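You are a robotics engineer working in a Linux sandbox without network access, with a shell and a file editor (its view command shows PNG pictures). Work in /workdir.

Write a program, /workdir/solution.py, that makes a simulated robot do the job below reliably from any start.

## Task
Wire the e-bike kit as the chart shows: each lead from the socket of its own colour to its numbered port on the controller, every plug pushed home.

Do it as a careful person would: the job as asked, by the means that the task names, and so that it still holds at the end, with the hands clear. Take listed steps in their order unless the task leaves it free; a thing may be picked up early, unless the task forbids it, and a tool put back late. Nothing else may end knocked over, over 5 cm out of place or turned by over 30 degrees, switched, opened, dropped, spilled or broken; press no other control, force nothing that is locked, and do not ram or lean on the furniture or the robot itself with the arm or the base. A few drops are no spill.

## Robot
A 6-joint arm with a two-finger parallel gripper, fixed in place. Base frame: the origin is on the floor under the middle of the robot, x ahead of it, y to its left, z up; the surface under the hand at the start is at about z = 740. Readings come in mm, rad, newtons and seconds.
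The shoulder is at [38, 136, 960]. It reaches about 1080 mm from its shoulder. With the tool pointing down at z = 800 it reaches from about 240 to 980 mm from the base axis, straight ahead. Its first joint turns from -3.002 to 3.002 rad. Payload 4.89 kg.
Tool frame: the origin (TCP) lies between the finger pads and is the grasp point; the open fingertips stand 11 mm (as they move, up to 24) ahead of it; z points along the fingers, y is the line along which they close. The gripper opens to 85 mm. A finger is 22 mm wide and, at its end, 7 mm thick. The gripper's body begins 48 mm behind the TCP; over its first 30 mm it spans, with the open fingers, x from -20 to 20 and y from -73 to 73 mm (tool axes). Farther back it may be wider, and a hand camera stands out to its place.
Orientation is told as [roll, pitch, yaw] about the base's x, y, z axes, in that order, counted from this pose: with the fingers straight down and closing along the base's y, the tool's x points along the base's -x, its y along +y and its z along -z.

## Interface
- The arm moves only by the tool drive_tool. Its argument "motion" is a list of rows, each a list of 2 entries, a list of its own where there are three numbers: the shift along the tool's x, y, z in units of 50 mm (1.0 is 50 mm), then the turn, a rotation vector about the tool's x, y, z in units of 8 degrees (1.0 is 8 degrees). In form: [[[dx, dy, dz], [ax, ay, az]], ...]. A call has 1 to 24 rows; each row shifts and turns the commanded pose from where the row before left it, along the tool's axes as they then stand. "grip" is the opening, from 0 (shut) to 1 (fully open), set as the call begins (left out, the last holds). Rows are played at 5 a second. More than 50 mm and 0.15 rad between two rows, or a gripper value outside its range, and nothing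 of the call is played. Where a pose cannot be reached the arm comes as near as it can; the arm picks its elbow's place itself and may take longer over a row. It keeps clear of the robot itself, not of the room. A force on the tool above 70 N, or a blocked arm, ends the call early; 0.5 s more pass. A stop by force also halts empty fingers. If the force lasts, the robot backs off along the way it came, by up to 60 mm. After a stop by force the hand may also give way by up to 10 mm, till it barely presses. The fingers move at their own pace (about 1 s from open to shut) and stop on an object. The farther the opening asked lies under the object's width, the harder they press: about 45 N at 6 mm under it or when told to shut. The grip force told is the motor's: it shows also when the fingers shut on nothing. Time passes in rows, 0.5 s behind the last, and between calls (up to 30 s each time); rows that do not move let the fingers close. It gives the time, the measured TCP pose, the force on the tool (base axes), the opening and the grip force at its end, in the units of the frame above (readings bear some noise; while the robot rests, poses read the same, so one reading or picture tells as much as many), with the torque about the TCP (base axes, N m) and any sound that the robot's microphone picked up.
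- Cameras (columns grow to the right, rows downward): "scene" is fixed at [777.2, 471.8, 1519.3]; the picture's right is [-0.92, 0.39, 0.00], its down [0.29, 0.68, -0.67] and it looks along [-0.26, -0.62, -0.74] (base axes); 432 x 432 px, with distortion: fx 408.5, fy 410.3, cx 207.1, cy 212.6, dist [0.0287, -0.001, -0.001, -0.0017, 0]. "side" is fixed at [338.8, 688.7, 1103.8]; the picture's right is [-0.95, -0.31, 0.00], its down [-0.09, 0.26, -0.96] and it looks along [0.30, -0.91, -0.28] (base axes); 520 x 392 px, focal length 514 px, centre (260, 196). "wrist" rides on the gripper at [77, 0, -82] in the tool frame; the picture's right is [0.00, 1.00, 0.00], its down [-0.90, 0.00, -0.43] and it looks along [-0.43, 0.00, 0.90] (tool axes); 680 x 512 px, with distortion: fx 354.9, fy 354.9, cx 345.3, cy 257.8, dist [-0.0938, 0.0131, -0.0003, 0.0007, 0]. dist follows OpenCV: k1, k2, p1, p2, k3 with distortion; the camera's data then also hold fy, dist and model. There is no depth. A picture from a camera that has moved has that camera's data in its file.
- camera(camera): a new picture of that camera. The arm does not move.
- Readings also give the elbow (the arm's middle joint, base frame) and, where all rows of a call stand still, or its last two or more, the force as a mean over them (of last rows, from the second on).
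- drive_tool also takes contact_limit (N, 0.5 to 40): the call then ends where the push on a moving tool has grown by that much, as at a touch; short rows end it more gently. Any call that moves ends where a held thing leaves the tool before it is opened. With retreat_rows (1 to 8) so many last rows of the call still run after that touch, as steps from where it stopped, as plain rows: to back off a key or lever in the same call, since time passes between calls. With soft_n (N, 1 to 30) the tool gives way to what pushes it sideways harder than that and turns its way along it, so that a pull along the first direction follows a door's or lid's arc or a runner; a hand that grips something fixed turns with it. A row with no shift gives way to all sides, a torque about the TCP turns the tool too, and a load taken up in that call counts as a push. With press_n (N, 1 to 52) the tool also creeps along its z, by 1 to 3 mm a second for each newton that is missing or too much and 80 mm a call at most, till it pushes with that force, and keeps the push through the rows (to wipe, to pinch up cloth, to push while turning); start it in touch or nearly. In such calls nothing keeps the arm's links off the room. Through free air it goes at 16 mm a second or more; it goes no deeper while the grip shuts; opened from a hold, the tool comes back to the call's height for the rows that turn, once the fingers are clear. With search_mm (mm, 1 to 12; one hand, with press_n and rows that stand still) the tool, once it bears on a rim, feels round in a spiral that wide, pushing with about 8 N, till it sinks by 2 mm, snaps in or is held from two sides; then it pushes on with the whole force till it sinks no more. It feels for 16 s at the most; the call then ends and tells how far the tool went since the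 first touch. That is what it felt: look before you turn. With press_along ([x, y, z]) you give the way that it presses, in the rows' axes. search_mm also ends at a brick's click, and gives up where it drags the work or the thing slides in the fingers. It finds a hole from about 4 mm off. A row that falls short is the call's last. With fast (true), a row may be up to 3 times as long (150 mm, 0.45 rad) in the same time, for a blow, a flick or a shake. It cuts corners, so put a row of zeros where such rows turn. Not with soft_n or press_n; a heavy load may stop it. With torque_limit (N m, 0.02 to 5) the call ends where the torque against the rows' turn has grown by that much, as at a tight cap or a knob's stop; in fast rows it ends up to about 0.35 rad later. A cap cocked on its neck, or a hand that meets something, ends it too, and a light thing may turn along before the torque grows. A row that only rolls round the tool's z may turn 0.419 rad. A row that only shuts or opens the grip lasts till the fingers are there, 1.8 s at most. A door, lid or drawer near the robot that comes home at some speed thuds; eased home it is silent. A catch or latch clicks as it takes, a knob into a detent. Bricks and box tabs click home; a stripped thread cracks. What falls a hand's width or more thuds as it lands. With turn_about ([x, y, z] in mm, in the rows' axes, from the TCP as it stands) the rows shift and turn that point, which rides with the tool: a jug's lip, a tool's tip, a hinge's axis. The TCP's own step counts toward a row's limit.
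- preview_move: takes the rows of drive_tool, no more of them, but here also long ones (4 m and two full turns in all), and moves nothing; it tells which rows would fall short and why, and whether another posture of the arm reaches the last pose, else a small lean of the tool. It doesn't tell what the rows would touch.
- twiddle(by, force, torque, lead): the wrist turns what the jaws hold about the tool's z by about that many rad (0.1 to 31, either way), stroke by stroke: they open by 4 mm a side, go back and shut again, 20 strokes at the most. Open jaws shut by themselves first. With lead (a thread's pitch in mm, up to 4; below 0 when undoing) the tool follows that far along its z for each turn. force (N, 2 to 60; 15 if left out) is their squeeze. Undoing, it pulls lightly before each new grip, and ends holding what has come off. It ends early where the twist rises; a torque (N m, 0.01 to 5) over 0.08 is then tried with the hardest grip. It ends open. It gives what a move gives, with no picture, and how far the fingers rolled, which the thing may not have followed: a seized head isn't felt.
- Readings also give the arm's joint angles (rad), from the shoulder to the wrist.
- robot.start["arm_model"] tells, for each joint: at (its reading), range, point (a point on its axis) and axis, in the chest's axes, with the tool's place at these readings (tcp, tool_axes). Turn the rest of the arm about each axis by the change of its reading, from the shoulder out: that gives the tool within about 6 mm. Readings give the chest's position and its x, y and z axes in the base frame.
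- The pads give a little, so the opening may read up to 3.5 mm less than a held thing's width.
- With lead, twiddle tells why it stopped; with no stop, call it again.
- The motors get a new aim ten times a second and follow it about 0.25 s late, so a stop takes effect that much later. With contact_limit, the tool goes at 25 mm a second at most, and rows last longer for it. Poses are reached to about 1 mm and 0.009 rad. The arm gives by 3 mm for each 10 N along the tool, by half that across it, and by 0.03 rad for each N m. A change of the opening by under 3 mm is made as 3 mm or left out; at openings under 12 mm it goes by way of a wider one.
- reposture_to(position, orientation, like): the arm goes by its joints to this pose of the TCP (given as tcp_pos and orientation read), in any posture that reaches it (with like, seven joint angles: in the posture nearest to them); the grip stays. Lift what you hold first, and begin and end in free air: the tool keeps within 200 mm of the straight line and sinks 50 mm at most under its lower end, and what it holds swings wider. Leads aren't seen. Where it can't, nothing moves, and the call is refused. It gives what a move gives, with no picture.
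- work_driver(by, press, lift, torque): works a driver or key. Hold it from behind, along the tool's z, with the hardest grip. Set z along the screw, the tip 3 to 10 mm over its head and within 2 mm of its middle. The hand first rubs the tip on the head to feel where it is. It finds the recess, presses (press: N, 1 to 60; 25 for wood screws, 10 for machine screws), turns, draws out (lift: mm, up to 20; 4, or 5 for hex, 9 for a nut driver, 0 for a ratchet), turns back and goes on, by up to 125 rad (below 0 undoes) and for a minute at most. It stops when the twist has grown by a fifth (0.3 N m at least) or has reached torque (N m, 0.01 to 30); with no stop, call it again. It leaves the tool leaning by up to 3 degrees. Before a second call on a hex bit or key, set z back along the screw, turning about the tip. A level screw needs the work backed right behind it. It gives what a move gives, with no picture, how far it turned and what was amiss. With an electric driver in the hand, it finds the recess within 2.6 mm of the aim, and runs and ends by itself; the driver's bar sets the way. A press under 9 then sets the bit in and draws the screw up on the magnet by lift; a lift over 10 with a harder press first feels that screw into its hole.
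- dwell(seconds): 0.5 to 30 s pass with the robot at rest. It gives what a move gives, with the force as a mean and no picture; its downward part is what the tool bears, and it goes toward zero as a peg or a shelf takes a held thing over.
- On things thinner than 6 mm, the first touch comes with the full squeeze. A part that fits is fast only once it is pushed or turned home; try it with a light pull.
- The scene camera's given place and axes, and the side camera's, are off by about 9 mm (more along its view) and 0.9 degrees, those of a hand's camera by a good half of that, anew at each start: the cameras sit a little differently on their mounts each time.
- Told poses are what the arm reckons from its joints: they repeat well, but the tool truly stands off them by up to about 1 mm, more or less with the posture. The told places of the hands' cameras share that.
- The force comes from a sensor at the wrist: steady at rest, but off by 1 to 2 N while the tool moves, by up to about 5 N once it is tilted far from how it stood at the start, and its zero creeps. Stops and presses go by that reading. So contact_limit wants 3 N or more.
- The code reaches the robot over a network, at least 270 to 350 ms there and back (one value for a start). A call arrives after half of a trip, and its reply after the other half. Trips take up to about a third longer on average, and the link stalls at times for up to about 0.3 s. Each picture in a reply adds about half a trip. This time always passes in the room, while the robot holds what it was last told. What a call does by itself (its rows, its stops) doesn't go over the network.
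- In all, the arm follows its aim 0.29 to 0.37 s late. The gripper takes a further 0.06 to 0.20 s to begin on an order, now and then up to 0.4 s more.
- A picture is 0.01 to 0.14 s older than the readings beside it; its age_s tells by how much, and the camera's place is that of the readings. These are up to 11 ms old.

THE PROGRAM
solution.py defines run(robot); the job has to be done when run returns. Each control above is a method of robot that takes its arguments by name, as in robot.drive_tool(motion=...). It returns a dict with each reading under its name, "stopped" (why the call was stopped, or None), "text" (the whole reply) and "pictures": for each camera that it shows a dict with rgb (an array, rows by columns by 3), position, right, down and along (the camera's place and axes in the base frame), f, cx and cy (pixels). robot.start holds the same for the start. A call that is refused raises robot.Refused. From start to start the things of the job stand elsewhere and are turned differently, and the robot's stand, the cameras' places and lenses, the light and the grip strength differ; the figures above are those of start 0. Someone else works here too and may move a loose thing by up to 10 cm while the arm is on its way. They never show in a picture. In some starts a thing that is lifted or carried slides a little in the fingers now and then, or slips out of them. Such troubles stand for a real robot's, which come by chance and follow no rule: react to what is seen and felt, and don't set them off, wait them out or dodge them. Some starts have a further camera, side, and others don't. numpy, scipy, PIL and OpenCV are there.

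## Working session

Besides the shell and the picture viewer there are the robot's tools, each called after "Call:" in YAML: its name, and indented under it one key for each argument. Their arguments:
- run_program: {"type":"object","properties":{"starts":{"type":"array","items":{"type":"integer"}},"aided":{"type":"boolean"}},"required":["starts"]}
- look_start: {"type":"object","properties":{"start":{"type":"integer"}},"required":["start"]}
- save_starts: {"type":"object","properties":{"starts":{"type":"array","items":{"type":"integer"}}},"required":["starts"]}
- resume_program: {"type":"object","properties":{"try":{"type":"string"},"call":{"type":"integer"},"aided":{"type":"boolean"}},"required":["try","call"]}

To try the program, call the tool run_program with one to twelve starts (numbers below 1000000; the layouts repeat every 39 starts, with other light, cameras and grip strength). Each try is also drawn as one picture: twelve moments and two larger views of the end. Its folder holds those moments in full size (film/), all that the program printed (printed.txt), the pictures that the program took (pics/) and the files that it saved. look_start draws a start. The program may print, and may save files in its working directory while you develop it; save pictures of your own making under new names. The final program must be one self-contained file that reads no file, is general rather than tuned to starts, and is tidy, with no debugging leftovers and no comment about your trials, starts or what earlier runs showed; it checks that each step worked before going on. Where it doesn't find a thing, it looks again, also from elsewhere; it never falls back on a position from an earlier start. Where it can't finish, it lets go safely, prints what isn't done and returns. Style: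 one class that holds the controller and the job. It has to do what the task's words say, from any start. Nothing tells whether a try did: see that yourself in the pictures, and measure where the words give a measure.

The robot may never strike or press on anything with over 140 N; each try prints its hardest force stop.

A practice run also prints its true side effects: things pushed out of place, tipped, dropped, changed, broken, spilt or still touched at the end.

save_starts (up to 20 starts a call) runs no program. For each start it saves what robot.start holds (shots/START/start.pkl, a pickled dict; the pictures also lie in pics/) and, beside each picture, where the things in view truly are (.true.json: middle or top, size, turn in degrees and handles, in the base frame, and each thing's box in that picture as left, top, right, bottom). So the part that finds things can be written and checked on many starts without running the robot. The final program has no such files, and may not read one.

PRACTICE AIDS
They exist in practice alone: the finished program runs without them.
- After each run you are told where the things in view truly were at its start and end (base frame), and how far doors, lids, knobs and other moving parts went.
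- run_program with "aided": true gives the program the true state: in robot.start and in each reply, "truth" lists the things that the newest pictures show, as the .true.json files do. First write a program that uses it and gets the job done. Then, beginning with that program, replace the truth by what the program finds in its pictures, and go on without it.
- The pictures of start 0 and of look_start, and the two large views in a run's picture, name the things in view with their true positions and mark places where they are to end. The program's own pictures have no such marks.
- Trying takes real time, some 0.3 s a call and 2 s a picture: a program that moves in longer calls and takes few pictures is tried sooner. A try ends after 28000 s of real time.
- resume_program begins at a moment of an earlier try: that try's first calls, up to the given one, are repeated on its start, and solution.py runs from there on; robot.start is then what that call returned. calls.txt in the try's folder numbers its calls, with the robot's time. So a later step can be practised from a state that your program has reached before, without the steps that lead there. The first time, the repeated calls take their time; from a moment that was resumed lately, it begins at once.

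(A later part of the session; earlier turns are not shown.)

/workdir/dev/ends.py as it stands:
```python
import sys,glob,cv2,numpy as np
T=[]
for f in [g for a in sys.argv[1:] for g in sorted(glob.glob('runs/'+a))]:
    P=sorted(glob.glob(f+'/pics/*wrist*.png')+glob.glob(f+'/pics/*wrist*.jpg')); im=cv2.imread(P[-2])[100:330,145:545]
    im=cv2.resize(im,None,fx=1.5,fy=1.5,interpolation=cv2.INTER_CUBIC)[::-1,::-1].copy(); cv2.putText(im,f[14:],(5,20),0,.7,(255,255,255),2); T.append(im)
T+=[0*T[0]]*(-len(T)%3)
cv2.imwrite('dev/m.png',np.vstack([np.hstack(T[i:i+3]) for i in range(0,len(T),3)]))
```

View /workdir/dev/m.png

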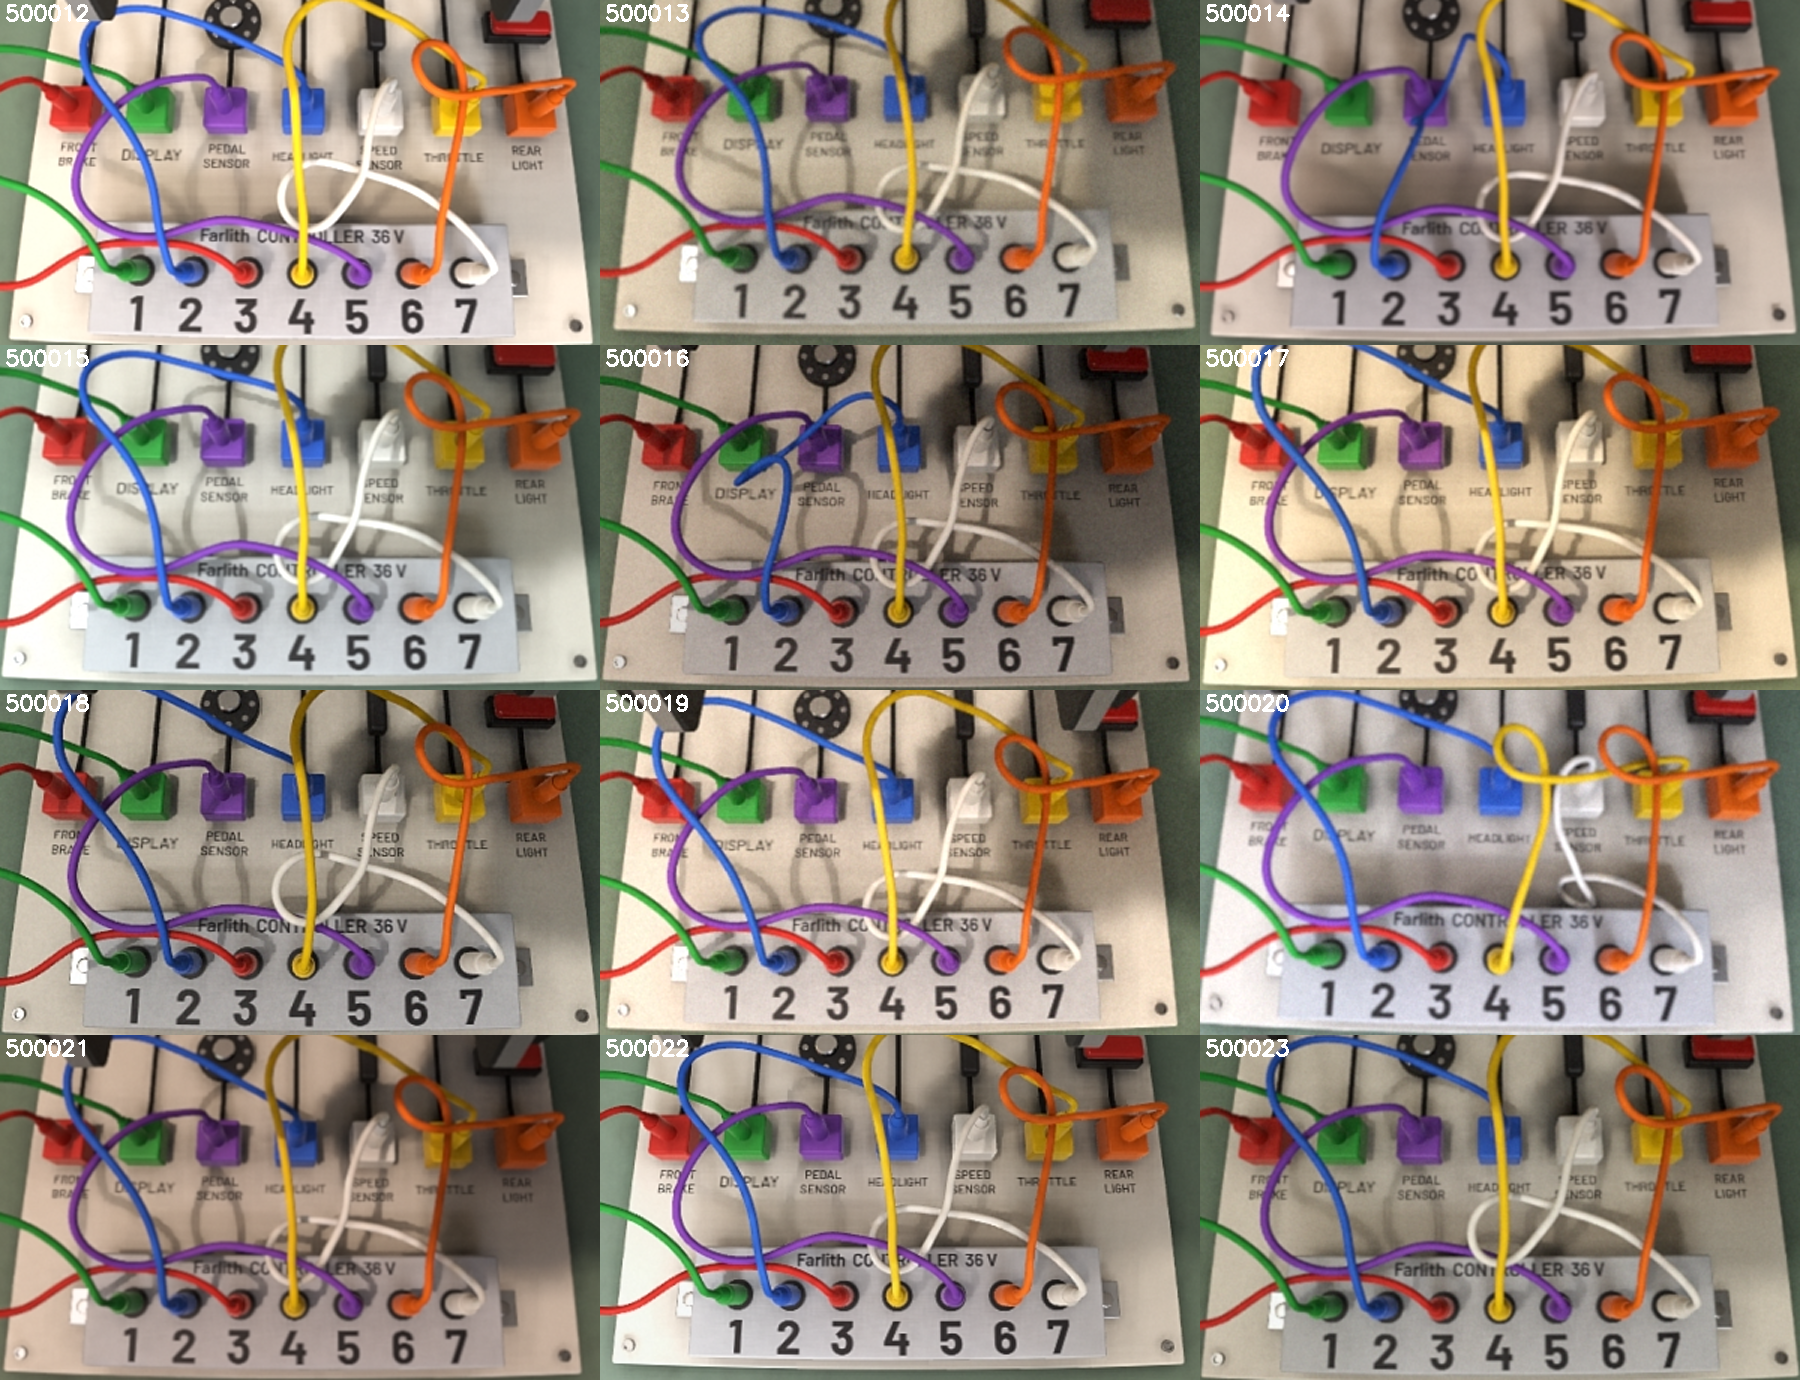

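Call:
run_program:
  starts: [500024,500025,500026,500027,500028,500029,500030,500031,500032,500033,500034,500035]

```text
start 500024: the program ran to its end; ended at 1072 s after 443 calls; force stops 0; side effects: none; picture: runs/033_start500024/film.png
truly, at the start (base frame, mm): red lead middle [584.0, -581.0, 744.0]; red plug middle [523.0, -506.0, 746.0], turned 26.0 degrees; red plug middle [557.0, -487.0, 746.0], turned 16.0 degrees; green lead middle [658.0, 104.0, 743.0]; green plug middle [682.0, 10.0, 746.0], turned 27.0 degrees; green plug middle [718.0, 27.0, 746.0], turned 27.0 degrees; purple lead middle [850.0, -600.0, 743.0]; purple plug middle [798.0, -518.0, 746.0], turned 21.0 degrees; purple plug middle [836.0, -504.0, 746.0], turned 21.0 degrees; blue lead middle [506.0, 65.0, 743.0]; blue plug middle [519.0, -31.0, 746.0], turned 21.0 degrees; blue plug middle [557.0, -17.0, 746.0], turned 21.0 degrees; white lead middle [898.0, 191.0, 744.0]; white plug middle [843.0, 110.0, 746.0], turned -111.0 degrees; white plug middle [885.0, 93.0, 746.0], turned -17.0 degrees; yellow lead middle [852.0, 103.0, 743.0]
truly, at the end (base frame, mm): red lead middle [668.0, -106.0, 845.0]; red plug middle [742.0, -74.0, 788.0], turned 143.0 degrees; red plug middle [637.0, -198.0, 800.0], turned -10.0 degrees; green lead middle [701.0, -93.0, 868.0]; green plug middle [638.0, -134.0, 800.0], turned 170.0 degrees; green plug middle [742.0, -126.0, 788.0], turned -55.0 degrees; purple lead middle [709.0, -211.0, 807.0]; purple plug middle [637.0, -262.0, 800.0], turned 11.0 degrees; purple plug middle [742.0, -178.0, 788.0], turned 95.0 degrees; blue lead middle [718.0, -166.0, 862.0]; blue plug middle [637.0, -166.0, 800.0], turned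 171.0 degrees; blue plug middle [742.0, -230.0, 788.0], turned -99.0 degrees; white lead middle [681.0, -269.0, 843.0]; white plug middle [742.0, -282.0, 788.0], turned -120.0 degrees; white plug middle [638.0, -326.0, 800.0], turned -169.0 degrees; yellow lead middle [714.0, -263.0, 871.0]
All seven leads are wired.

start 500025: the program ran to its end; ended at 1006 s after 427 calls; force stops 0; side effects: none; picture: runs/033_start500025/film.png
truly, at the start (base frame, mm): red lead middle [540.0, -406.0, 743.0]; red plug middle [485.0, -326.0, 746.0], turned 23.0 degrees; red plug middle [522.0, -310.0, 746.0], turned 23.0 degrees; green lead middle [635.0, 279.0, 743.0]; green plug middle [632.0, 182.0, 746.0], turned 10.0 degrees; green plug middle [671.0, 189.0, 746.0], turned 11.0 degrees; purple lead middle [724.0, -490.0, 744.0]; purple plug middle [732.0, -397.0, 746.0], turned -107.0 degrees; purple plug middle [747.0, -397.0, 746.0], turned 70.0 degrees; blue lead middle [534.0, 243.0, 743.0]; blue plug middle [481.0, 161.0, 746.0], turned -20.0 degrees; blue plug middle [518.0, 147.0, 746.0], turned -20.0 degrees; white lead middle [874.0, 293.0, 743.0]; white plug middle [834.0, 208.0, 746.0], turned -14.0 degrees; white plug middle [855.0, 197.0, 746.0], turned -18.0 degrees; yellow lead middle [784.0, 259.0, 743.0]
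truly, at the end (base frame, mm): red lead middle [622.0, 45.0, 850.0]; red plug middle [692.0, 76.0, 788.0], turned 121.0 degrees; red plug middle [587.0, -48.0, 800.0], turned -10.0 degrees; green lead middle [651.0, 51.0, 873.0]; green plug middle [587.0, 16.0, 800.0], turned 170.0 degrees; green plug middle [692.0, 24.0, 788.0], turned -75.0 degrees; purple lead middle [653.0, -59.0, 804.0]; purple plug middle [587.0, -112.0, 800.0], turned 11.0 degrees; purple plug middle [692.0, -28.0, 788.0], turned 90.0 degrees; blue lead middle [666.0, -18.0, 866.0]; blue plug middle [587.0, -16.0, 800.0], turned 170.0 degrees; blue plug middle [692.0, -80.0, 788.0], turned -96.0 degrees; white lead middle [633.0, -118.0, 843.0]; white plug middle [692.0, -132.0, 788.0], turned -107.0 degrees; white plug middle [587.0, -176.0, 800.0], turned -170.0 degrees; yellow lead middle [673.0, -107.0, 858.0]
Setback: the fingers met something beside the plug.
Setback: the fingers met something beside the plug.
All seven leads are wired.

start 500026: the program ran to its end; ended at 946 s after 405 calls; force stops 0; side effects: none; picture: runs/033_start500026/film.png
truly, at the start (base frame, mm): red lead middle [543.0, -376.0, 743.0]; red plug middle [482.0, -301.0, 746.0], turned 28.0 degrees; red plug middle [517.0, -282.0, 746.0], turned 28.0 degrees; green lead middle [645.0, 263.0, 743.0]; green plug middle [638.0, 166.0, 746.0], turned 8.0 degrees; green plug middle [677.0, 171.0, 746.0], turned 8.0 degrees; purple lead middle [761.0, -421.0, 743.0]; purple plug middle [768.0, -324.0, 746.0], turned -15.0 degrees; purple plug middle [807.0, -335.0, 746.0], turned -15.0 degrees; blue lead middle [438.0, 262.0, 743.0]; blue plug middle [447.0, 165.0, 746.0],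 turned 18.0 degrees; blue plug middle [485.0, 177.0, 746.0], turned 18.0 degrees; white lead middle [827.0, 278.0, 743.0]; white plug middle [867.0, 186.0, 746.0], turned 38.0 degrees; white plug middle [892.0, 212.0, 746.0], turned 28.0 degrees; yellow lead middle [809.0, 275.0, 746.0]
truly, at the end (base frame, mm): red lead middle [619.0, 46.0, 847.0]; red plug middle [692.0, 76.0, 788.0], turned 120.0 degrees; red plug middle [587.0, -48.0, 800.0], turned -10.0 degrees; green lead middle [651.0, 53.0, 872.0]; green plug middle [587.0, 16.0, 800.0], turned 170.0 degrees; green plug middle [692.0, 24.0, 788.0], turned -75.0 degrees; purple lead middle [632.0, -29.0, 849.0]; purple plug middle [692.0, -28.0, 788.0], turned 127.0 degrees; purple plug middle [587.0, -112.0, 800.0], turned -10.0 degrees; blue lead middle [673.0, -16.0, 849.0]; blue plug middle [588.0, -16.0, 800.0], turned 171.0 degrees; blue plug middle [692.0, -80.0, 788.0], turned -99.0 degrees; white lead middle [631.0, -118.0, 842.0]; white plug middle [692.0, -132.0, 788.0], turned -88.0 degrees; white plug middle [587.0, -176.0, 800.0], turned -169.0 degrees; yellow lead middle [671.0, -107.0, 861.0]
All seven leads are wired.

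start 500027: the program ran to its end; ended at 880 s after 378 calls; force stops 0; side effects: none; picture: runs/033_start500027/film.png
truly, at the start (base frame, mm): red lead middle [556.0, -483.0, 743.0]; red plug middle [510.0, -397.0, 746.0], turned 17.0 degrees; red plug middle [548.0, -386.0, 746.0], turned 17.0 degrees; green lead middle [681.0, 230.0, 743.0]; green plug middle [637.0, 143.0, 746.0], turned -14.0 degrees; green plug middle [676.0, 133.0, 746.0], turned -14.0 degrees; purple lead middle [787.0, -464.0, 743.0]; purple plug middle [760.0, -371.0, 746.0], turned 5.0 degrees; purple plug middle [800.0, -368.0, 746.0], turned 5.0 degrees; blue lead middle [483.0, 242.0, 743.0]; blue plug middle [484.0, 145.0, 746.0], turned 14.0 degrees; blue plug middle [523.0, 154.0, 746.0], turned 14.0 degrees; white lead middle [796.0, 252.0, 743.0]; white plug middle [800.0, 155.0, 746.0], turned 14.0 degrees; white plug middle [839.0, 164.0, 746.0], turned 15.0 degrees; yellow lead middle [741.0, 200.0, 743.0]
truly, at the end (base frame, mm): red lead middle [620.0, -4.0, 849.0]; red plug middle [692.0, 26.0, 788.0], turned 122.0 degrees; red plug middle [587.0, -98.0, 800.0], turned -10.0 degrees; green lead middle [651.0, 2.0, 872.0]; green plug middle [587.0, -34.0, 800.0], turned 171.0 degrees; green plug middle [692.0, -26.0, 788.0], turned -75.0 degrees; purple lead middle [634.0, -80.0, 851.0]; purple plug middle [692.0, -78.0, 788.0], turned 125.0 degrees; purple plug middle [587.0, -162.0, 800.0], turned -9.0 degrees; blue lead middle [671.0, -66.0, 856.0]; blue plug middle [587.0, -66.0, 800.0], turned 171.0 degrees; blue plug middle [692.0, -130.0, 788.0], turned -99.0 degrees; white lead middle [631.0, -168.0, 842.0]; white plug middle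 [692.0, -182.0, 788.0], turned -90.0 degrees; white plug middle [587.0, -226.0, 800.0], turned -169.0 degrees; yellow lead middle [669.0, -159.0, 866.0]
All seven leads are wired.

start 500028: the program ran to its end; ended at 967 s after 407 calls; force stops 0; side effects: none; picture: runs/033_start500028/film.png
truly, at the start (base frame, mm): red lead middle [582.0, -538.0, 743.0]; red plug middle [523.0, -460.0, 746.0], turned 26.0 degrees; red plug middle [559.0, -443.0, 746.0], turned 27.0 degrees; green lead middle [667.0, 196.0, 743.0]; green plug middle [636.0, 104.0, 746.0], turned -6.0 degrees; green plug middle [676.0, 100.0, 746.0], turned -6.0 degrees; purple lead middle [713.0, -535.0, 743.0]; purple plug middle [727.0, -437.0, 746.0], turned -16.0 degrees; purple plug middle [756.0, -452.0, 746.0], turned -13.0 degrees; blue lead middle [568.0, 184.0, 743.0]; blue plug middle [547.0, 89.0, 746.0], turned 1.0 degrees; blue plug middle [587.0, 89.0, 746.0], turned 1.0 degrees; white lead middle [849.0, 149.0, 743.0]; white plug middle [791.0, 72.0, 746.0], turned -25.0 degrees; white plug middle [827.0, 55.0, 746.0], turned -25.0 degrees; yellow lead middle [733.0, 185.0, 743.0]
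truly, at the end (base frame, mm): red lead middle [619.0, -54.0, 847.0]; red plug middle [692.0, -24.0, 788.0], turned 123.0 degrees; red plug middle [587.0, -148.0, 800.0], turned -10.0 degrees; green lead middle [651.0, -47.0, 870.0]; green plug middle [587.0, -84.0, 800.0], turned 171.0 degrees; green plug middle [692.0, -76.0, 788.0], turned -76.0 degrees; purple lead middle [632.0, -130.0, 849.0]; purple plug middle [692.0, -128.0, 788.0], turned 128.0 degrees; purple plug middle [587.0, -212.0, 800.0], turned -10.0 degrees; blue lead middle [671.0, -117.0, 845.0]; blue plug middle [587.0, -116.0, 800.0], turned 170.0 degrees; blue plug middle [692.0, -180.0, 788.0], turned -100.0 degrees; white lead middle [631.0, -218.0, 842.0]; white plug middle [692.0, -232.0, 788.0], turned -90.0 degrees; white plug middle [587.0, -276.0, 800.0], turned -169.0 degrees; yellow lead middle [670.0, -209.0, 863.0]
All seven leads are wired.

start 500029: the program ran to its end; ended at 882 s after 378 calls; force stops 0; side effects: none; picture: runs/033_start500029/film.png
truly, at the start (base frame, mm): red lead middle [598.0, -552.0, 743.0]; red plug middle [555.0, -464.0, 746.0], turned 15.0 degrees; red plug middle [593.0, -454.0, 746.0], turned 15.0 degrees; green lead middle [644.0, 219.0, 743.0]; green plug middle [623.0, 124.0, 746.0], turned 0.0 degrees; green plug middle [663.0, 123.0, 746.0], turned 0.0 degrees; purple lead middle [807.0, -511.0, 743.0]; purple plug middle [766.0, -423.0, 746.0], turned 14.0 degrees; purple plug middle [805.0, -414.0, 746.0], turned 14.0 degrees; blue lead middle [552.0, 190.0, 743.0]; blue plug middle [484.0, 121.0, 746.0], turned -32.0 degrees; blue plug middle [518.0, 100.0, 746.0], turned -32.0 degrees; white lead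 middle [802.0, 209.0, 743.0]; white plug middle [800.0, 111.0, 746.0], turned 12.0 degrees; white plug middle [840.0, 119.0, 746.0], turned 12.0 degrees; yellow lead middle [710.0, 210.0, 743.0]
truly, at the end (base frame, mm): red lead middle [622.0, -54.0, 851.0]; red plug middle [692.0, -23.0, 788.0], turned 105.0 degrees; red plug middle [587.0, -148.0, 800.0], turned -10.0 degrees; green lead middle [651.0, -48.0, 873.0]; green plug middle [587.0, -84.0, 800.0], turned 171.0 degrees; green plug middle [692.0, -76.0, 788.0], turned -75.0 degrees; purple lead middle [650.0, -155.0, 805.0]; purple plug middle [587.0, -212.0, 800.0], turned 11.0 degrees; purple plug middle [692.0, -127.0, 788.0], turned 95.0 degrees; blue lead middle [665.0, -121.0, 870.0]; blue plug middle [587.0, -116.0, 800.0], turned 170.0 degrees; blue plug middle [692.0, -179.0, 788.0], turned -95.0 degrees; white lead middle [633.0, -218.0, 843.0]; white plug middle [692.0, -232.0, 788.0], turned -118.0 degrees; white plug middle [587.0, -276.0, 800.0], turned -169.0 degrees; yellow lead middle [671.0, -204.0, 859.0]
All seven leads are wired.

start 500030: the program ran to its end; ended at 1013 s after 426 calls; force stops 0; side effects: none; picture: runs/033_start500030/film.png
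truly, at the start (base frame, mm): red lead middle [658.0, -402.0, 744.0]; red plug middle [609.0, -313.0, 746.0], turned 22.0 degrees; red plug middle [642.0, -312.0, 746.0], turned -57.0 degrees; green lead middle [685.0, 316.0, 743.0]; green plug middle [675.0, 220.0, 746.0], turned 6.0 degrees; green plug middle [715.0, 224.0, 746.0], turned 7.0 degrees; purple lead middle [798.0, -387.0, 743.0]; purple plug middle [775.0, -293.0, 746.0], turned 3.0 degrees; purple plug middle [815.0, -291.0, 746.0], turned 3.0 degrees; blue lead middle [533.0, 247.0, 743.0]; blue plug middle [518.0, 150.0, 746.0], turned 4.0 degrees; blue plug middle [558.0, 153.0, 746.0], turned 4.0 degrees; white lead middle [846.0, 372.0, 743.0]; white plug middle [866.0, 276.0, 746.0], turned 24.0 degrees; white plug middle [903.0, 292.0, 746.0], turned 24.0 degrees; yellow lead middle [804.0, 309.0, 743.0]
truly, at the end (base frame, mm): red lead middle [668.0, 87.0, 841.0]; red plug middle [742.0, 126.0, 788.0], turned -145.0 degrees; red plug middle [637.0, 2.0, 800.0], turned 172.0 degrees; green lead middle [701.0, 99.0, 875.0]; green plug middle [637.0, 66.0, 800.0], turned 170.0 degrees; green plug middle [742.0, 74.0, 788.0], turned -74.0 degrees; purple lead middle [683.0, 18.0, 855.0]; purple plug middle [742.0, 22.0, 788.0], turned 126.0 degrees; purple plug middle [637.0, -62.0, 800.0], turned -10.0 degrees; blue lead middle [714.0, 27.0, 871.0]; blue plug middle [637.0, 34.0, 800.0], turned 170.0 degrees; blue plug middle [742.0, -30.0, 788.0], turned -85.0 degrees; white lead middle [681.0, -68.0, 842.0]; white plug middle [742.0, -82.0, 788.0], turned -97.0 degrees; white plug middle [637.0, -126.0, 800.0], turned -169.0 degrees; yellow lead middle [718.0, -61.0, 866.0]
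All seven leads are wired.

start 500031: the program ran to its end; ended at 925 s after 395 calls; force stops 0; side effects: none; picture: runs/033_start500031/film.png
truly, at the start (base frame, mm): red lead middle [518.0, -481.0, 743.0]; red plug middle [447.0, -408.0, 746.0], turned 38.0 degrees; red plug middle [483.0, -395.0, 746.0], turned 36.0 degrees; green lead middle [584.0, 203.0, 743.0]; green plug middle [578.0, 106.0, 746.0], turned 9.0 degrees; green plug middle [618.0, 112.0, 746.0], turned 9.0 degrees; purple lead middle [686.0, -529.0, 743.0]; purple plug middle [705.0, -434.0, 746.0], turned -22.0 degrees; purple plug middle [742.0, -449.0, 746.0], turned -22.0 degrees; blue lead middle [451.0, 186.0, 743.0]; blue plug middle [410.0, 98.0, 746.0], turned -12.0 degrees; blue plug middle [449.0, 89.0, 746.0], turned -12.0 degrees; white lead middle [814.0, 188.0, 743.0]; white plug middle [744.0, 121.0, 746.0], turned -34.0 degrees; white plug middle [777.0, 98.0, 746.0], turned -34.0 degrees; yellow lead middle [681.0, 217.0, 743.0]
truly, at the end (base frame, mm): red lead middle [572.0, -55.0, 849.0]; red plug middle [642.0, -24.0, 788.0], turned 120.0 degrees; red plug middle [537.0, -148.0, 800.0], turned -10.0 degrees; green lead middle [601.0, -50.0, 873.0]; green plug middle [537.0, -84.0, 800.0], turned 170.0 degrees; green plug middle [642.0, -77.0, 789.0], turned -71.0 degrees; purple lead middle [584.0, -132.0, 853.0]; purple plug middle [642.0, -128.0, 788.0], turned 126.0 degrees; purple plug middle [537.0, -212.0, 800.0], turned -10.0 degrees; blue lead middle [618.0, -120.0, 864.0]; blue plug middle [537.0, -116.0, 800.0], turned 170.0 degrees; blue plug middle [642.0, -180.0, 788.0], turned -98.0 degrees; white lead middle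 [581.0, -218.0, 842.0]; white plug middle [642.0, -232.0, 788.0], turned -93.0 degrees; white plug middle [537.0, -276.0, 800.0], turned -169.0 degrees; yellow lead middle [619.0, -208.0, 864.0]
All seven leads are wired.

start 500032: the program ran to its end; ended at 1032 s after 440 calls; force stops 0; side effects: none; picture: runs/033_start500032/film.png
truly, at the start (base frame, mm): red lead middle [704.0, -464.0, 743.0]; red plug middle [650.0, -383.0, 746.0], turned 22.0 degrees; red plug middle [687.0, -368.0, 746.0], turned 22.0 degrees; green lead middle [802.0, 201.0, 743.0]; green plug middle [781.0, 106.0, 746.0], turned -1.0 degrees; green plug middle [820.0, 105.0, 746.0], turned 0.0 degrees; purple lead middle [827.0, -559.0, 743.0]; purple plug middle [809.0, -464.0, 746.0], turned 5.0 degrees; purple plug middle [849.0, -465.0, 746.0], turned 3.0 degrees; blue lead middle [592.0, 118.0, 743.0]; blue plug middle [576.0, 22.0, 746.0], turned 3.0 degrees; blue plug middle [616.0, 24.0, 746.0], turned 3.0 degrees; white lead middle [988.0, 236.0, 743.0]; white plug middle [948.0, 147.0, 746.0], turned -12.0 degrees; white plug middle [987.0, 138.0, 746.0], turned -12.0 degrees; yellow lead middle [881.0, 227.0, 743.0]
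truly, at the end (base frame, mm): red lead middle [771.0, -5.0, 850.0]; red plug middle [842.0, 26.0, 788.0], turned 123.0 degrees; red plug middle [737.0, -98.0, 800.0], turned -10.0 degrees; green lead middle [801.0, 1.0, 874.0]; green plug middle [737.0, -34.0, 800.0], turned 171.0 degrees; green plug middle [842.0, -26.0, 788.0], turned -74.0 degrees; purple lead middle [782.0, -81.0, 854.0]; purple plug middle [842.0, -78.0, 788.0], turned 128.0 degrees; purple plug middle [737.0, -162.0, 800.0], turned -9.0 degrees; blue lead middle [815.0, -70.0, 868.0]; blue plug middle [737.0, -66.0, 800.0], turned 171.0 degrees; blue plug middle [842.0, -130.0, 788.0], turned -74.0 degrees; white lead middle [781.0, -167.0, 841.0]; white plug middle [842.0, -182.0, 788.0], turned -107.0 degrees; white plug middle [737.0, -226.0, 800.0], turned -169.0 degrees; yellow lead middle [819.0, -160.0, 866.0]
All seven leads are wired.

start 500033: the program ran to its end; ended at 1016 s after 422 calls; force stops 0; side effects: none; picture: runs/033_start500033/film.png
truly, at the start (base frame, mm): red lead middle [573.0, -370.0, 746.0]; red plug middle [515.0, -294.0, 746.0], turned 27.0 degrees; red plug middle [551.0, -275.0, 746.0], turned 27.0 degrees; green lead middle [667.0, 267.0, 743.0]; green plug middle [687.0, 172.0, 746.0], turned 24.0 degrees; green plug middle [723.0, 188.0, 746.0], turned 24.0 degrees; purple lead middle [821.0, -472.0, 743.0]; purple plug middle [784.0, -382.0, 746.0], turned 12.0 degrees; purple plug middle [823.0, -375.0, 746.0], turned 12.0 degrees; blue lead middle [497.0, 178.0, 743.0]; blue plug middle [478.0, 83.0, 746.0], turned 1.0 degrees; blue plug middle [518.0, 83.0, 746.0], turned 1.0 degrees; white lead middle [907.0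, 286.0, 743.0]; white plug middle [844.0, 211.0, 746.0], turned -28.0 degrees; white plug middle [879.0, 192.0, 746.0], turned -28.0 degrees; yellow lead middle [807.0, 232.0, 743.0]
truly, at the end (base frame, mm): red lead middle [674.0, -1.0, 850.0]; red plug middle [742.0, 26.0, 788.0], turned 113.0 degrees; red plug middle [637.0, -98.0, 800.0], turned -8.0 degrees; green lead middle [700.0, 3.0, 872.0]; green plug middle [637.0, -34.0, 800.0], turned 171.0 degrees; green plug middle [742.0, -26.0, 788.0], turned -72.0 degrees; purple lead middle [682.0, -79.0, 851.0]; purple plug middle [742.0, -78.0, 788.0], turned 125.0 degrees; purple plug middle [637.0, -162.0, 800.0], turned -10.0 degrees; blue lead middle [720.0, -65.0, 851.0]; blue plug middle [637.0, -66.0, 800.0], turned 170.0 degrees; blue plug middle [742.0, -130.0, 788.0], turned -100.0 degrees; white lead middle [685.0, -170.0, 846.0]; white plug middle [742.0, -181.0, 788.0], turned -83.0 degrees; white plug middle [637.0, -226.0, 800.0], turned -168.0 degrees; yellow lead middle [720.0, -156.0, 862.0]
All seven leads are wired.

start 500034: the program ran to its end; ended at 871 s after 373 calls; force stops 0; side effects: none; picture: runs/033_start500034/film.png
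truly, at the start (base frame, mm): red lead middle [433.0, -277.0, 743.0]; red plug middle [426.0, -180.0, 746.0], turned -7.0 degrees; red plug middle [466.0, -186.0, 746.0], turned -7.0 degrees; green lead middle [687.0, 369.0, 743.0]; green plug middle [636.0, 286.0, 746.0], turned -21.0 degrees; green plug middle [673.0, 272.0, 746.0], turned -19.0 degrees; purple lead middle [812.0, -371.0, 743.0]; purple plug middle [789.0, -277.0, 746.0], turned 3.0 degrees; purple plug middle [829.0, -275.0, 746.0], turned 3.0 degrees; blue lead middle [424.0, 260.0, 743.0]; blue plug middle [422.0, 163.0, 746.0], turned 11.0 degrees; blue plug middle [461.0, 170.0, 746.0], turned 11.0 degrees; white lead middle [863.0, 358.0, 743.0]; white plug middle [815.0, 273.0, 746.0], turned -17.0 degrees; white plug middle [853.0, 261.0, 746.0], turned -17.0 degrees; yellow lead middle [736.0, 316.0, 743.0]
truly, at the end (base frame, mm): red lead middle [619.0, 96.0, 847.0]; red plug middle [692.0, 126.0, 788.0], turned 119.0 degrees; red plug middle [587.0, 2.0, 800.0], turned -10.0 degrees; green lead middle [650.0, 103.0, 872.0]; green plug middle [587.0, 66.0, 800.0], turned 171.0 degrees; green plug middle [692.0, 74.0, 788.0], turned -72.0 degrees; purple lead middle [632.0, 20.0, 849.0]; purple plug middle [692.0, 22.0, 788.0], turned 127.0 degrees; purple plug middle [587.0, -62.0, 800.0], turned -10.0 degrees; blue lead middle [672.0, 31.0, 846.0]; blue plug middle [587.0, 34.0, 800.0], turned 171.0 degrees; blue plug middle [692.0, -30.0, 788.0], turned -100.0 degrees; white lead middle [631.0, -68.0, 842.0]; white plug middle [692.0, -82.0, 788.0], turned -92.0 degrees; white plug middle [587.0, -126.0, 800.0], turned -169.0 degrees; yellow lead middle [670.0, -60.0, 865.0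]
All seven leads are wired.

start 500035: the program ran to its end; ended at 869 s after 384 calls; force stops 0; side effects: none; picture: runs/033_start500035/film.png
truly, at the start (base frame, mm): red lead middle [446.0, -388.0, 743.0]; red plug middle [384.0, -312.0, 746.0], turned 28.0 degrees; red plug middle [420.0, -294.0, 746.0], turned 28.0 degrees; green lead middle [576.0, 240.0, 743.0]; green plug middle [578.0, 143.0, 746.0], turned 14.0 degrees; green plug middle [617.0, 152.0, 746.0], turned 14.0 degrees; purple lead middle [699.0, -468.0, 743.0]; purple plug middle [664.0, -377.0, 746.0], turned 10.0 degrees; purple plug middle [704.0, -370.0, 746.0], turned 10.0 degrees; blue lead middle [371.0, 116.0, 743.0]; blue plug middle [408.0, 26.0, 746.0], turned 36.0 degrees; blue plug middle [441.0, 49.0, 746.0], turned 36.0 degrees; white lead middle [797.0, 252.0, 743.0]; white plug middle [757.0, 164.0, 746.0], turned -12.0 degrees; white plug middle [796.0, 155.0, 746.0], turned -12.0 degrees; yellow lead middle [725.0, 200.0, 743.0]
truly, at the end (base frame, mm): red lead middle [570.0, -4.0, 848.0]; red plug middle [642.0, 26.0, 788.0], turned 121.0 degrees; red plug middle [537.0, -98.0, 800.0], turned -10.0 degrees; green lead middle [602.0, 2.0, 873.0]; green plug middle [537.0, -34.0, 800.0], turned 170.0 degrees; green plug middle [642.0, -26.0, 788.0], turned -76.0 degrees; purple lead middle [583.0, -79.0, 849.0]; purple plug middle [642.0, -78.0, 788.0], turned 125.0 degrees; purple plug middle [537.0, -162.0, 800.0], turned -10.0 degrees; blue lead middle [622.0, -65.0, 846.0]; blue plug middle [538.0, -66.0, 800.0], turned 170.0 degrees; blue plug middle [642.0, -129.0, 788.0], turned -99.0 degrees; white lead middle [582.0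, -168.0, 842.0]; white plug middle [642.0, -182.0, 788.0], turned -95.0 degrees; white plug middle [538.0, -226.0, 800.0], turned -169.0 degrees; yellow lead middle [620.0, -158.0, 864.0]
All seven leads are wired.
```

Call:
run_program:
  starts: [500036,500037,500038]

```text
start 500036: the program ran to its end; ended at 890 s after 374 calls; force stops 0; side effects: none; picture: runs/034_start500036/film.png
truly, at the start (base frame, mm): red lead middle [550.0, -301.0, 743.0]; red plug middle [541.0, -204.0, 746.0], turned -6.0 degrees; red plug middle [581.0, -209.0, 746.0], turned -6.0 degrees; green lead middle [742.0, 275.0, 743.0]; green plug middle [734.0, 178.0, 746.0], turned 7.0 degrees; green plug middle [773.0, 183.0, 746.0], turned 8.0 degrees; purple lead middle [869.0, -451.0, 743.0]; purple plug middle [869.0, -354.0, 746.0], turned -11.0 degrees; purple plug middle [908.0, -362.0, 746.0], turned -11.0 degrees; blue lead middle [671.0, 251.0, 743.0]; blue plug middle [651.0, 156.0, 746.0], turned 2.0 degrees; blue plug middle [691.0, 157.0, 746.0], turned 1.0 degrees; white lead middle [930.0, 273.0, 743.0]; white plug middle [889.0, 185.0, 746.0], turned -13.0 degrees; white plug middle [928.0, 176.0, 746.0], turned -13.0 degrees; yellow lead middle [839.0, 294.0, 743.0]
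truly, at the end (base frame, mm): red lead middle [719.0, 46.0, 847.0]; red plug middle [792.0, 76.0, 788.0], turned 124.0 degrees; red plug middle [687.0, -48.0, 800.0], turned -10.0 degrees; green lead middle [752.0, 53.0, 872.0]; green plug middle [687.0, 16.0, 800.0], turned 171.0 degrees; green plug middle [793.0, 25.0, 788.0], turned -77.0 degrees; purple lead middle [732.0, -29.0, 849.0]; purple plug middle [792.0, -28.0, 788.0], turned 124.0 degrees; purple plug middle [687.0, -112.0, 800.0], turned -10.0 degrees; blue lead middle [773.0, -17.0, 846.0]; blue plug middle [687.0, -16.0, 800.0], turned 171.0 degrees; blue plug middle [792.0, -80.0, 788.0], turned -99.0 degrees; white lead middle [731.0, -118.0, 842.0]; white plug middle [792.0, -132.0, 788.0], turned -84.0 degrees; white plug middle [688.0, -176.0, 800.0], turned -168.0 degrees; yellow lead middle [769.0, -110.0, 866.0]
All seven leads are wired.

start 500037: the program ran to its end; ended at 878 s after 374 calls; force stops 0; side effects: none; picture: runs/034_start500037/film.png
truly, at the start (base frame, mm): red lead middle [557.0, -560.0, 743.0]; red plug middle [538.0, -465.0, 746.0], turned 0.0 degrees; red plug middle [578.0, -465.0, 746.0], turned 0.0 degrees; green lead middle [700.0, 171.0, 743.0]; green plug middle [680.0, 76.0, 746.0], turned 0.0 degrees; green plug middle [720.0, 76.0, 746.0], turned 1.0 degrees; purple lead middle [798.0, -531.0, 743.0]; purple plug middle [824.0, -438.0, 746.0], turned -27.0 degrees; purple plug middle [860.0, -456.0, 746.0], turned -27.0 degrees; blue lead middle [603.0, 187.0, 743.0]; blue plug middle [576.0, 94.0, 746.0], turned -3.0 degrees; blue plug middle [616.0, 91.0, 746.0], turned -3.0 degrees; white lead middle [936.0,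 159.0, 743.0]; white plug middle [861.0, 97.0, 746.0], turned -39.0 degrees; white plug middle [892.0, 72.0, 746.0], turned -38.0 degrees; yellow lead middle [811.0, 211.0, 743.0]
truly, at the end (base frame, mm): red lead middle [669.0, -54.0, 847.0]; red plug middle [742.0, -24.0, 788.0], turned 124.0 degrees; red plug middle [637.0, -148.0, 800.0], turned -10.0 degrees; green lead middle [702.0, -48.0, 873.0]; green plug middle [637.0, -84.0, 800.0], turned 170.0 degrees; green plug middle [742.0, -76.0, 788.0], turned -75.0 degrees; purple lead middle [683.0, -130.0, 849.0]; purple plug middle [742.0, -128.0, 788.0], turned 124.0 degrees; purple plug middle [637.0, -212.0, 800.0], turned -10.0 degrees; blue lead middle [722.0, -115.0, 851.0]; blue plug middle [637.0, -116.0, 800.0], turned 171.0 degrees; blue plug middle [742.0, -180.0, 788.0], turned -100.0 degrees; white lead middle [684.0, -217.0, 847.0]; white plug middle [742.0, -231.0, 788.0], turned -82.0 degrees; white plug middle [637.0, -276.0, 800.0], turned -168.0 degrees; yellow lead middle [717.0, -209.0, 866.0]
All seven leads are wired.

start 500038: the program ran to its end; ended at 1029 s after 443 calls; force stops 0; side effects: none; picture: runs/034_start500038/film.png
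truly, at the start (base frame, mm): red lead middle [690.0, -462.0, 743.0]; red plug middle [698.0, -364.0, 746.0], turned -16.0 degrees; red plug middle [736.0, -376.0, 746.0], turned -16.0 degrees; green lead middle [795.0, 283.0, 743.0]; green plug middle [779.0, 187.0, 746.0], turned 3.0 degrees; green plug middle [819.0, 189.0, 746.0], turned 3.0 degrees; purple lead middle [905.0, -443.0, 743.0]; purple plug middle [867.0, -353.0, 746.0], turned 12.0 degrees; purple plug middle [906.0, -345.0, 746.0], turned 12.0 degrees; blue lead middle [629.0, 285.0, 743.0]; blue plug middle [659.0, 193.0, 746.0], turned 31.0 degrees; blue plug middle [694.0, 213.0, 746.0], turned 31.0 degrees; white lead middle [1003.0, 316.0, 743.0]; white plug middle [939.0, 242.0, 746.0], turned -28.0 degrees; white plug middle [974.0, 223.0, 746.0], turned -28.0 degrees; yellow lead middle [910.0, 255.0, 743.0]
truly, at the end (base frame, mm): red lead middle [769.0, 46.0, 848.0]; red plug middle [842.0, 76.0, 788.0], turned 121.0 degrees; red plug middle [737.0, -48.0, 800.0], turned -11.0 degrees; green lead middle [801.0, 52.0, 873.0]; green plug middle [737.0, 16.0, 800.0], turned 170.0 degrees; green plug middle [842.0, 24.0, 788.0], turned -75.0 degrees; purple lead middle [782.0, -29.0, 849.0]; purple plug middle [842.0, -28.0, 788.0], turned 127.0 degrees; purple plug middle [737.0, -112.0, 800.0], turned -10.0 degrees; blue lead middle [821.0, -16.0, 846.0]; blue plug middle [737.0, -16.0, 800.0], turned 171.0 degrees; blue plug middle [842.0, -80.0, 788.0], turned -99.0 degrees; white lead middle [784.0, -118.0, 847.0]; white plug middle [842.0, -132.0, 788.0], turned -94.0 degrees; white plug middle [737.0, -176.0, 800.0], turned -169.0 degrees; yellow lead middle [814.0, -108.0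, 866.0]
All seven leads are wired.
```

```bash
cd /workdir && sed -i 's/fx=1.5,fy=1.5/fx=1.35,fy=1.35/' dev/ends.py && python3 dev/ends.py '033_*' '034_*'; cat runs/03[1-4]_*/printed.txt | sort | uniq -c; md5sum solution.py runs/031_start500000/solution.py runs/034_start500038/solution.py; cat runs/034_start500038/pics/$(ls runs/034_start500038/pics | tail -2 | head -1); ls runs/034_start500038/pics | head -30 | tr '\n' ' '
```

```text
     39 All seven leads are wired.
      2 Setback: the fingers met something beside the plug.
111755a6a822ea5ae09d5594822e79af  solution.py
111755a6a822ea5ae09d5594822e79af  runs/031_start500000/solution.py
111755a6a822ea5ae09d5594822e79af  runs/034_start500038/solution.py
{"position": [746.5, 11.7, 1107.1], "right": [-0.0002, 1.0, -0.0058], "down": [0.9651, 0.0017, 0.2619], "along": [0.2619, -0.0056, -0.9651], "f": 354.9, "cx": 345.3, "cy": 257.8, "fy": 354.9, "dist": [-0.0938, 0.0131, -0.0003, 0.0007, 0], "model": "radial", "age_s": 0.049}000_scene.json 000_scene.png 000_side.json 000_side.png 000_wrist.json 000_wrist.png 003_wrist.json 003_wrist.png 007_wrist.json 007_wrist.png 010_wrist.json 010_wrist.png 014_wrist.json 014_wrist.png 018_wrist.json 018_wrist.png 022_wrist.json 022_wrist.png 025_wrist.json 025_wrist.png 031_wrist.json 031_wrist.png 035_wrist.json 035_wrist.png 038_wrist.json 038_wrist.png 043_wrist.json 043_wrist.png 047_wrist.json 047_wrist.png 
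```

View /workdir/dev/m.png

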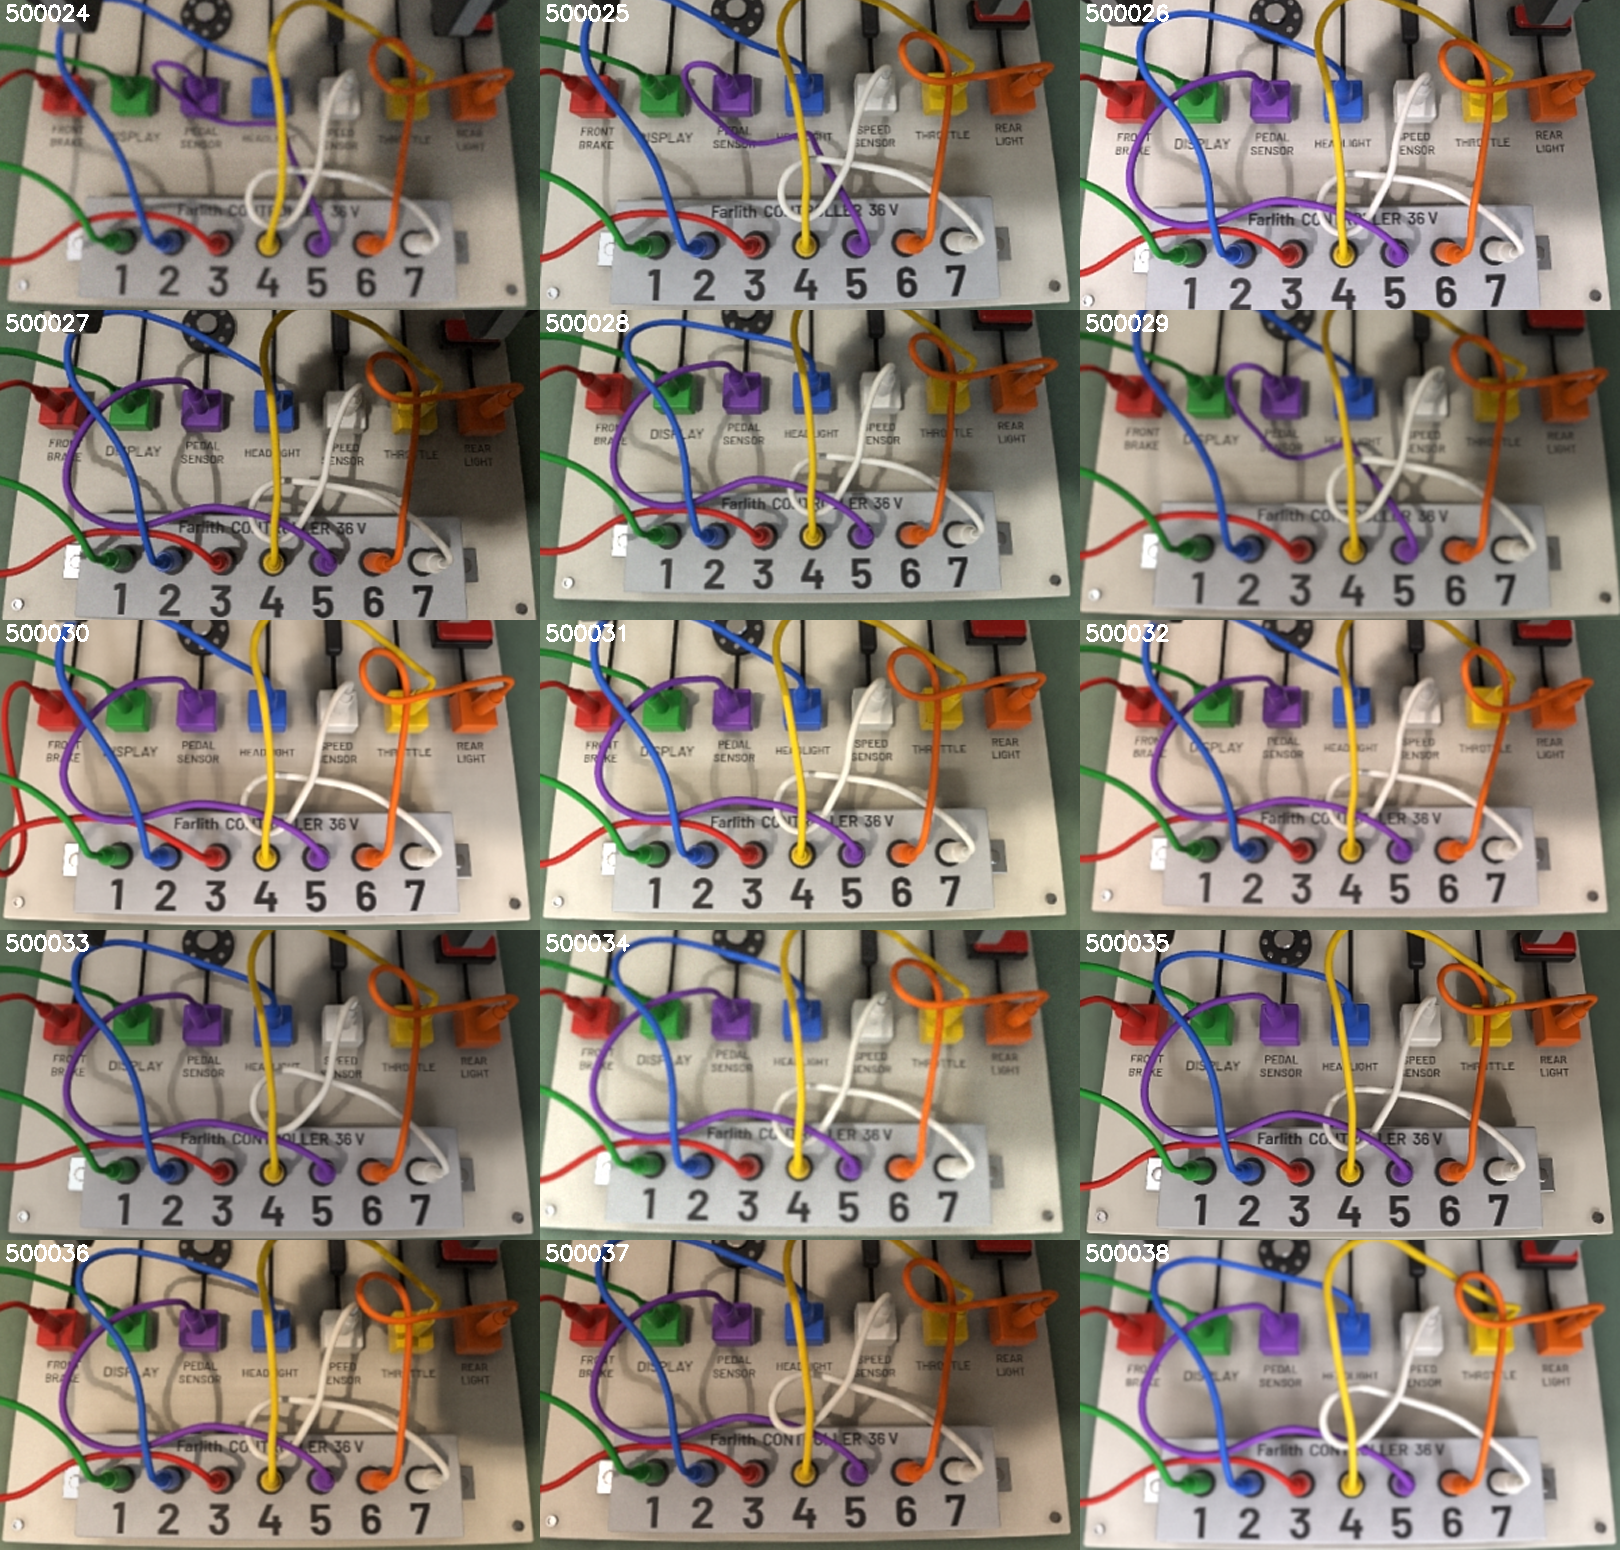

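```bash
cd /workdir && python3 - <<'E'
import glob,re
def count(f):
    s=''.join(l.split()[3][0] for l in open(f+'/calls.txt') if len(l.split())>3 and l.split()[0].isdigit())
    return len(re.findall('cpp+d',s)),len(re.findall('cpd{5,}p',s))
# the pattern against logged runs, where the answer is known
bad=n=u=0
for f in sorted(glob.glob('runs/02[289]_*')+glob.glob('runs/030_*')):
    t=open(f+'/printed.txt').read(); n+=1; u+=t.count('UNPLUG'); bad+=count(f)[1]!=t.count('UNPLUG')
print('logged runs',n,'unplugs',u,'pattern wrong in',bad)
R={f[-6:]:count(f) for f in sorted(glob.glob('runs/03[1-4]_*'))}
print({k:v for k,v in R.items() if v!=(14,0)}); print('tries',len(R),'with extra grasps',sum(v[0]>14 for v in R.values()),'with unplug',sum(v[1]>0 for v in R.values()))
E
md5sum solution.py
```

```text
logged runs 40 unplugs 4 pattern wrong in 0
{'500000': (15, 0), '500001': (15, 0), '500003': (20, 0), '500005': (15, 0), '500007': (17, 0), '500008': (15, 0), '500009': (15, 0), '500010': (17, 0), '500011': (15, 0), '500012': (15, 0), '500013': (15, 0), '500014': (16, 0), '500015': (15, 0), '500018': (15, 0), '500020': (15, 0), '500024': (17, 0), '500025': (17, 0), '500026': (15, 0), '500028': (15, 0), '500030': (16, 0), '500031': (15, 0), '500032': (17, 0), '500033': (16, 0), '500038': (17, 0)}
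tries 39 with extra grasps 24 with unplug 0
111755a6a822ea5ae09d5594822e79af  solution.py
```

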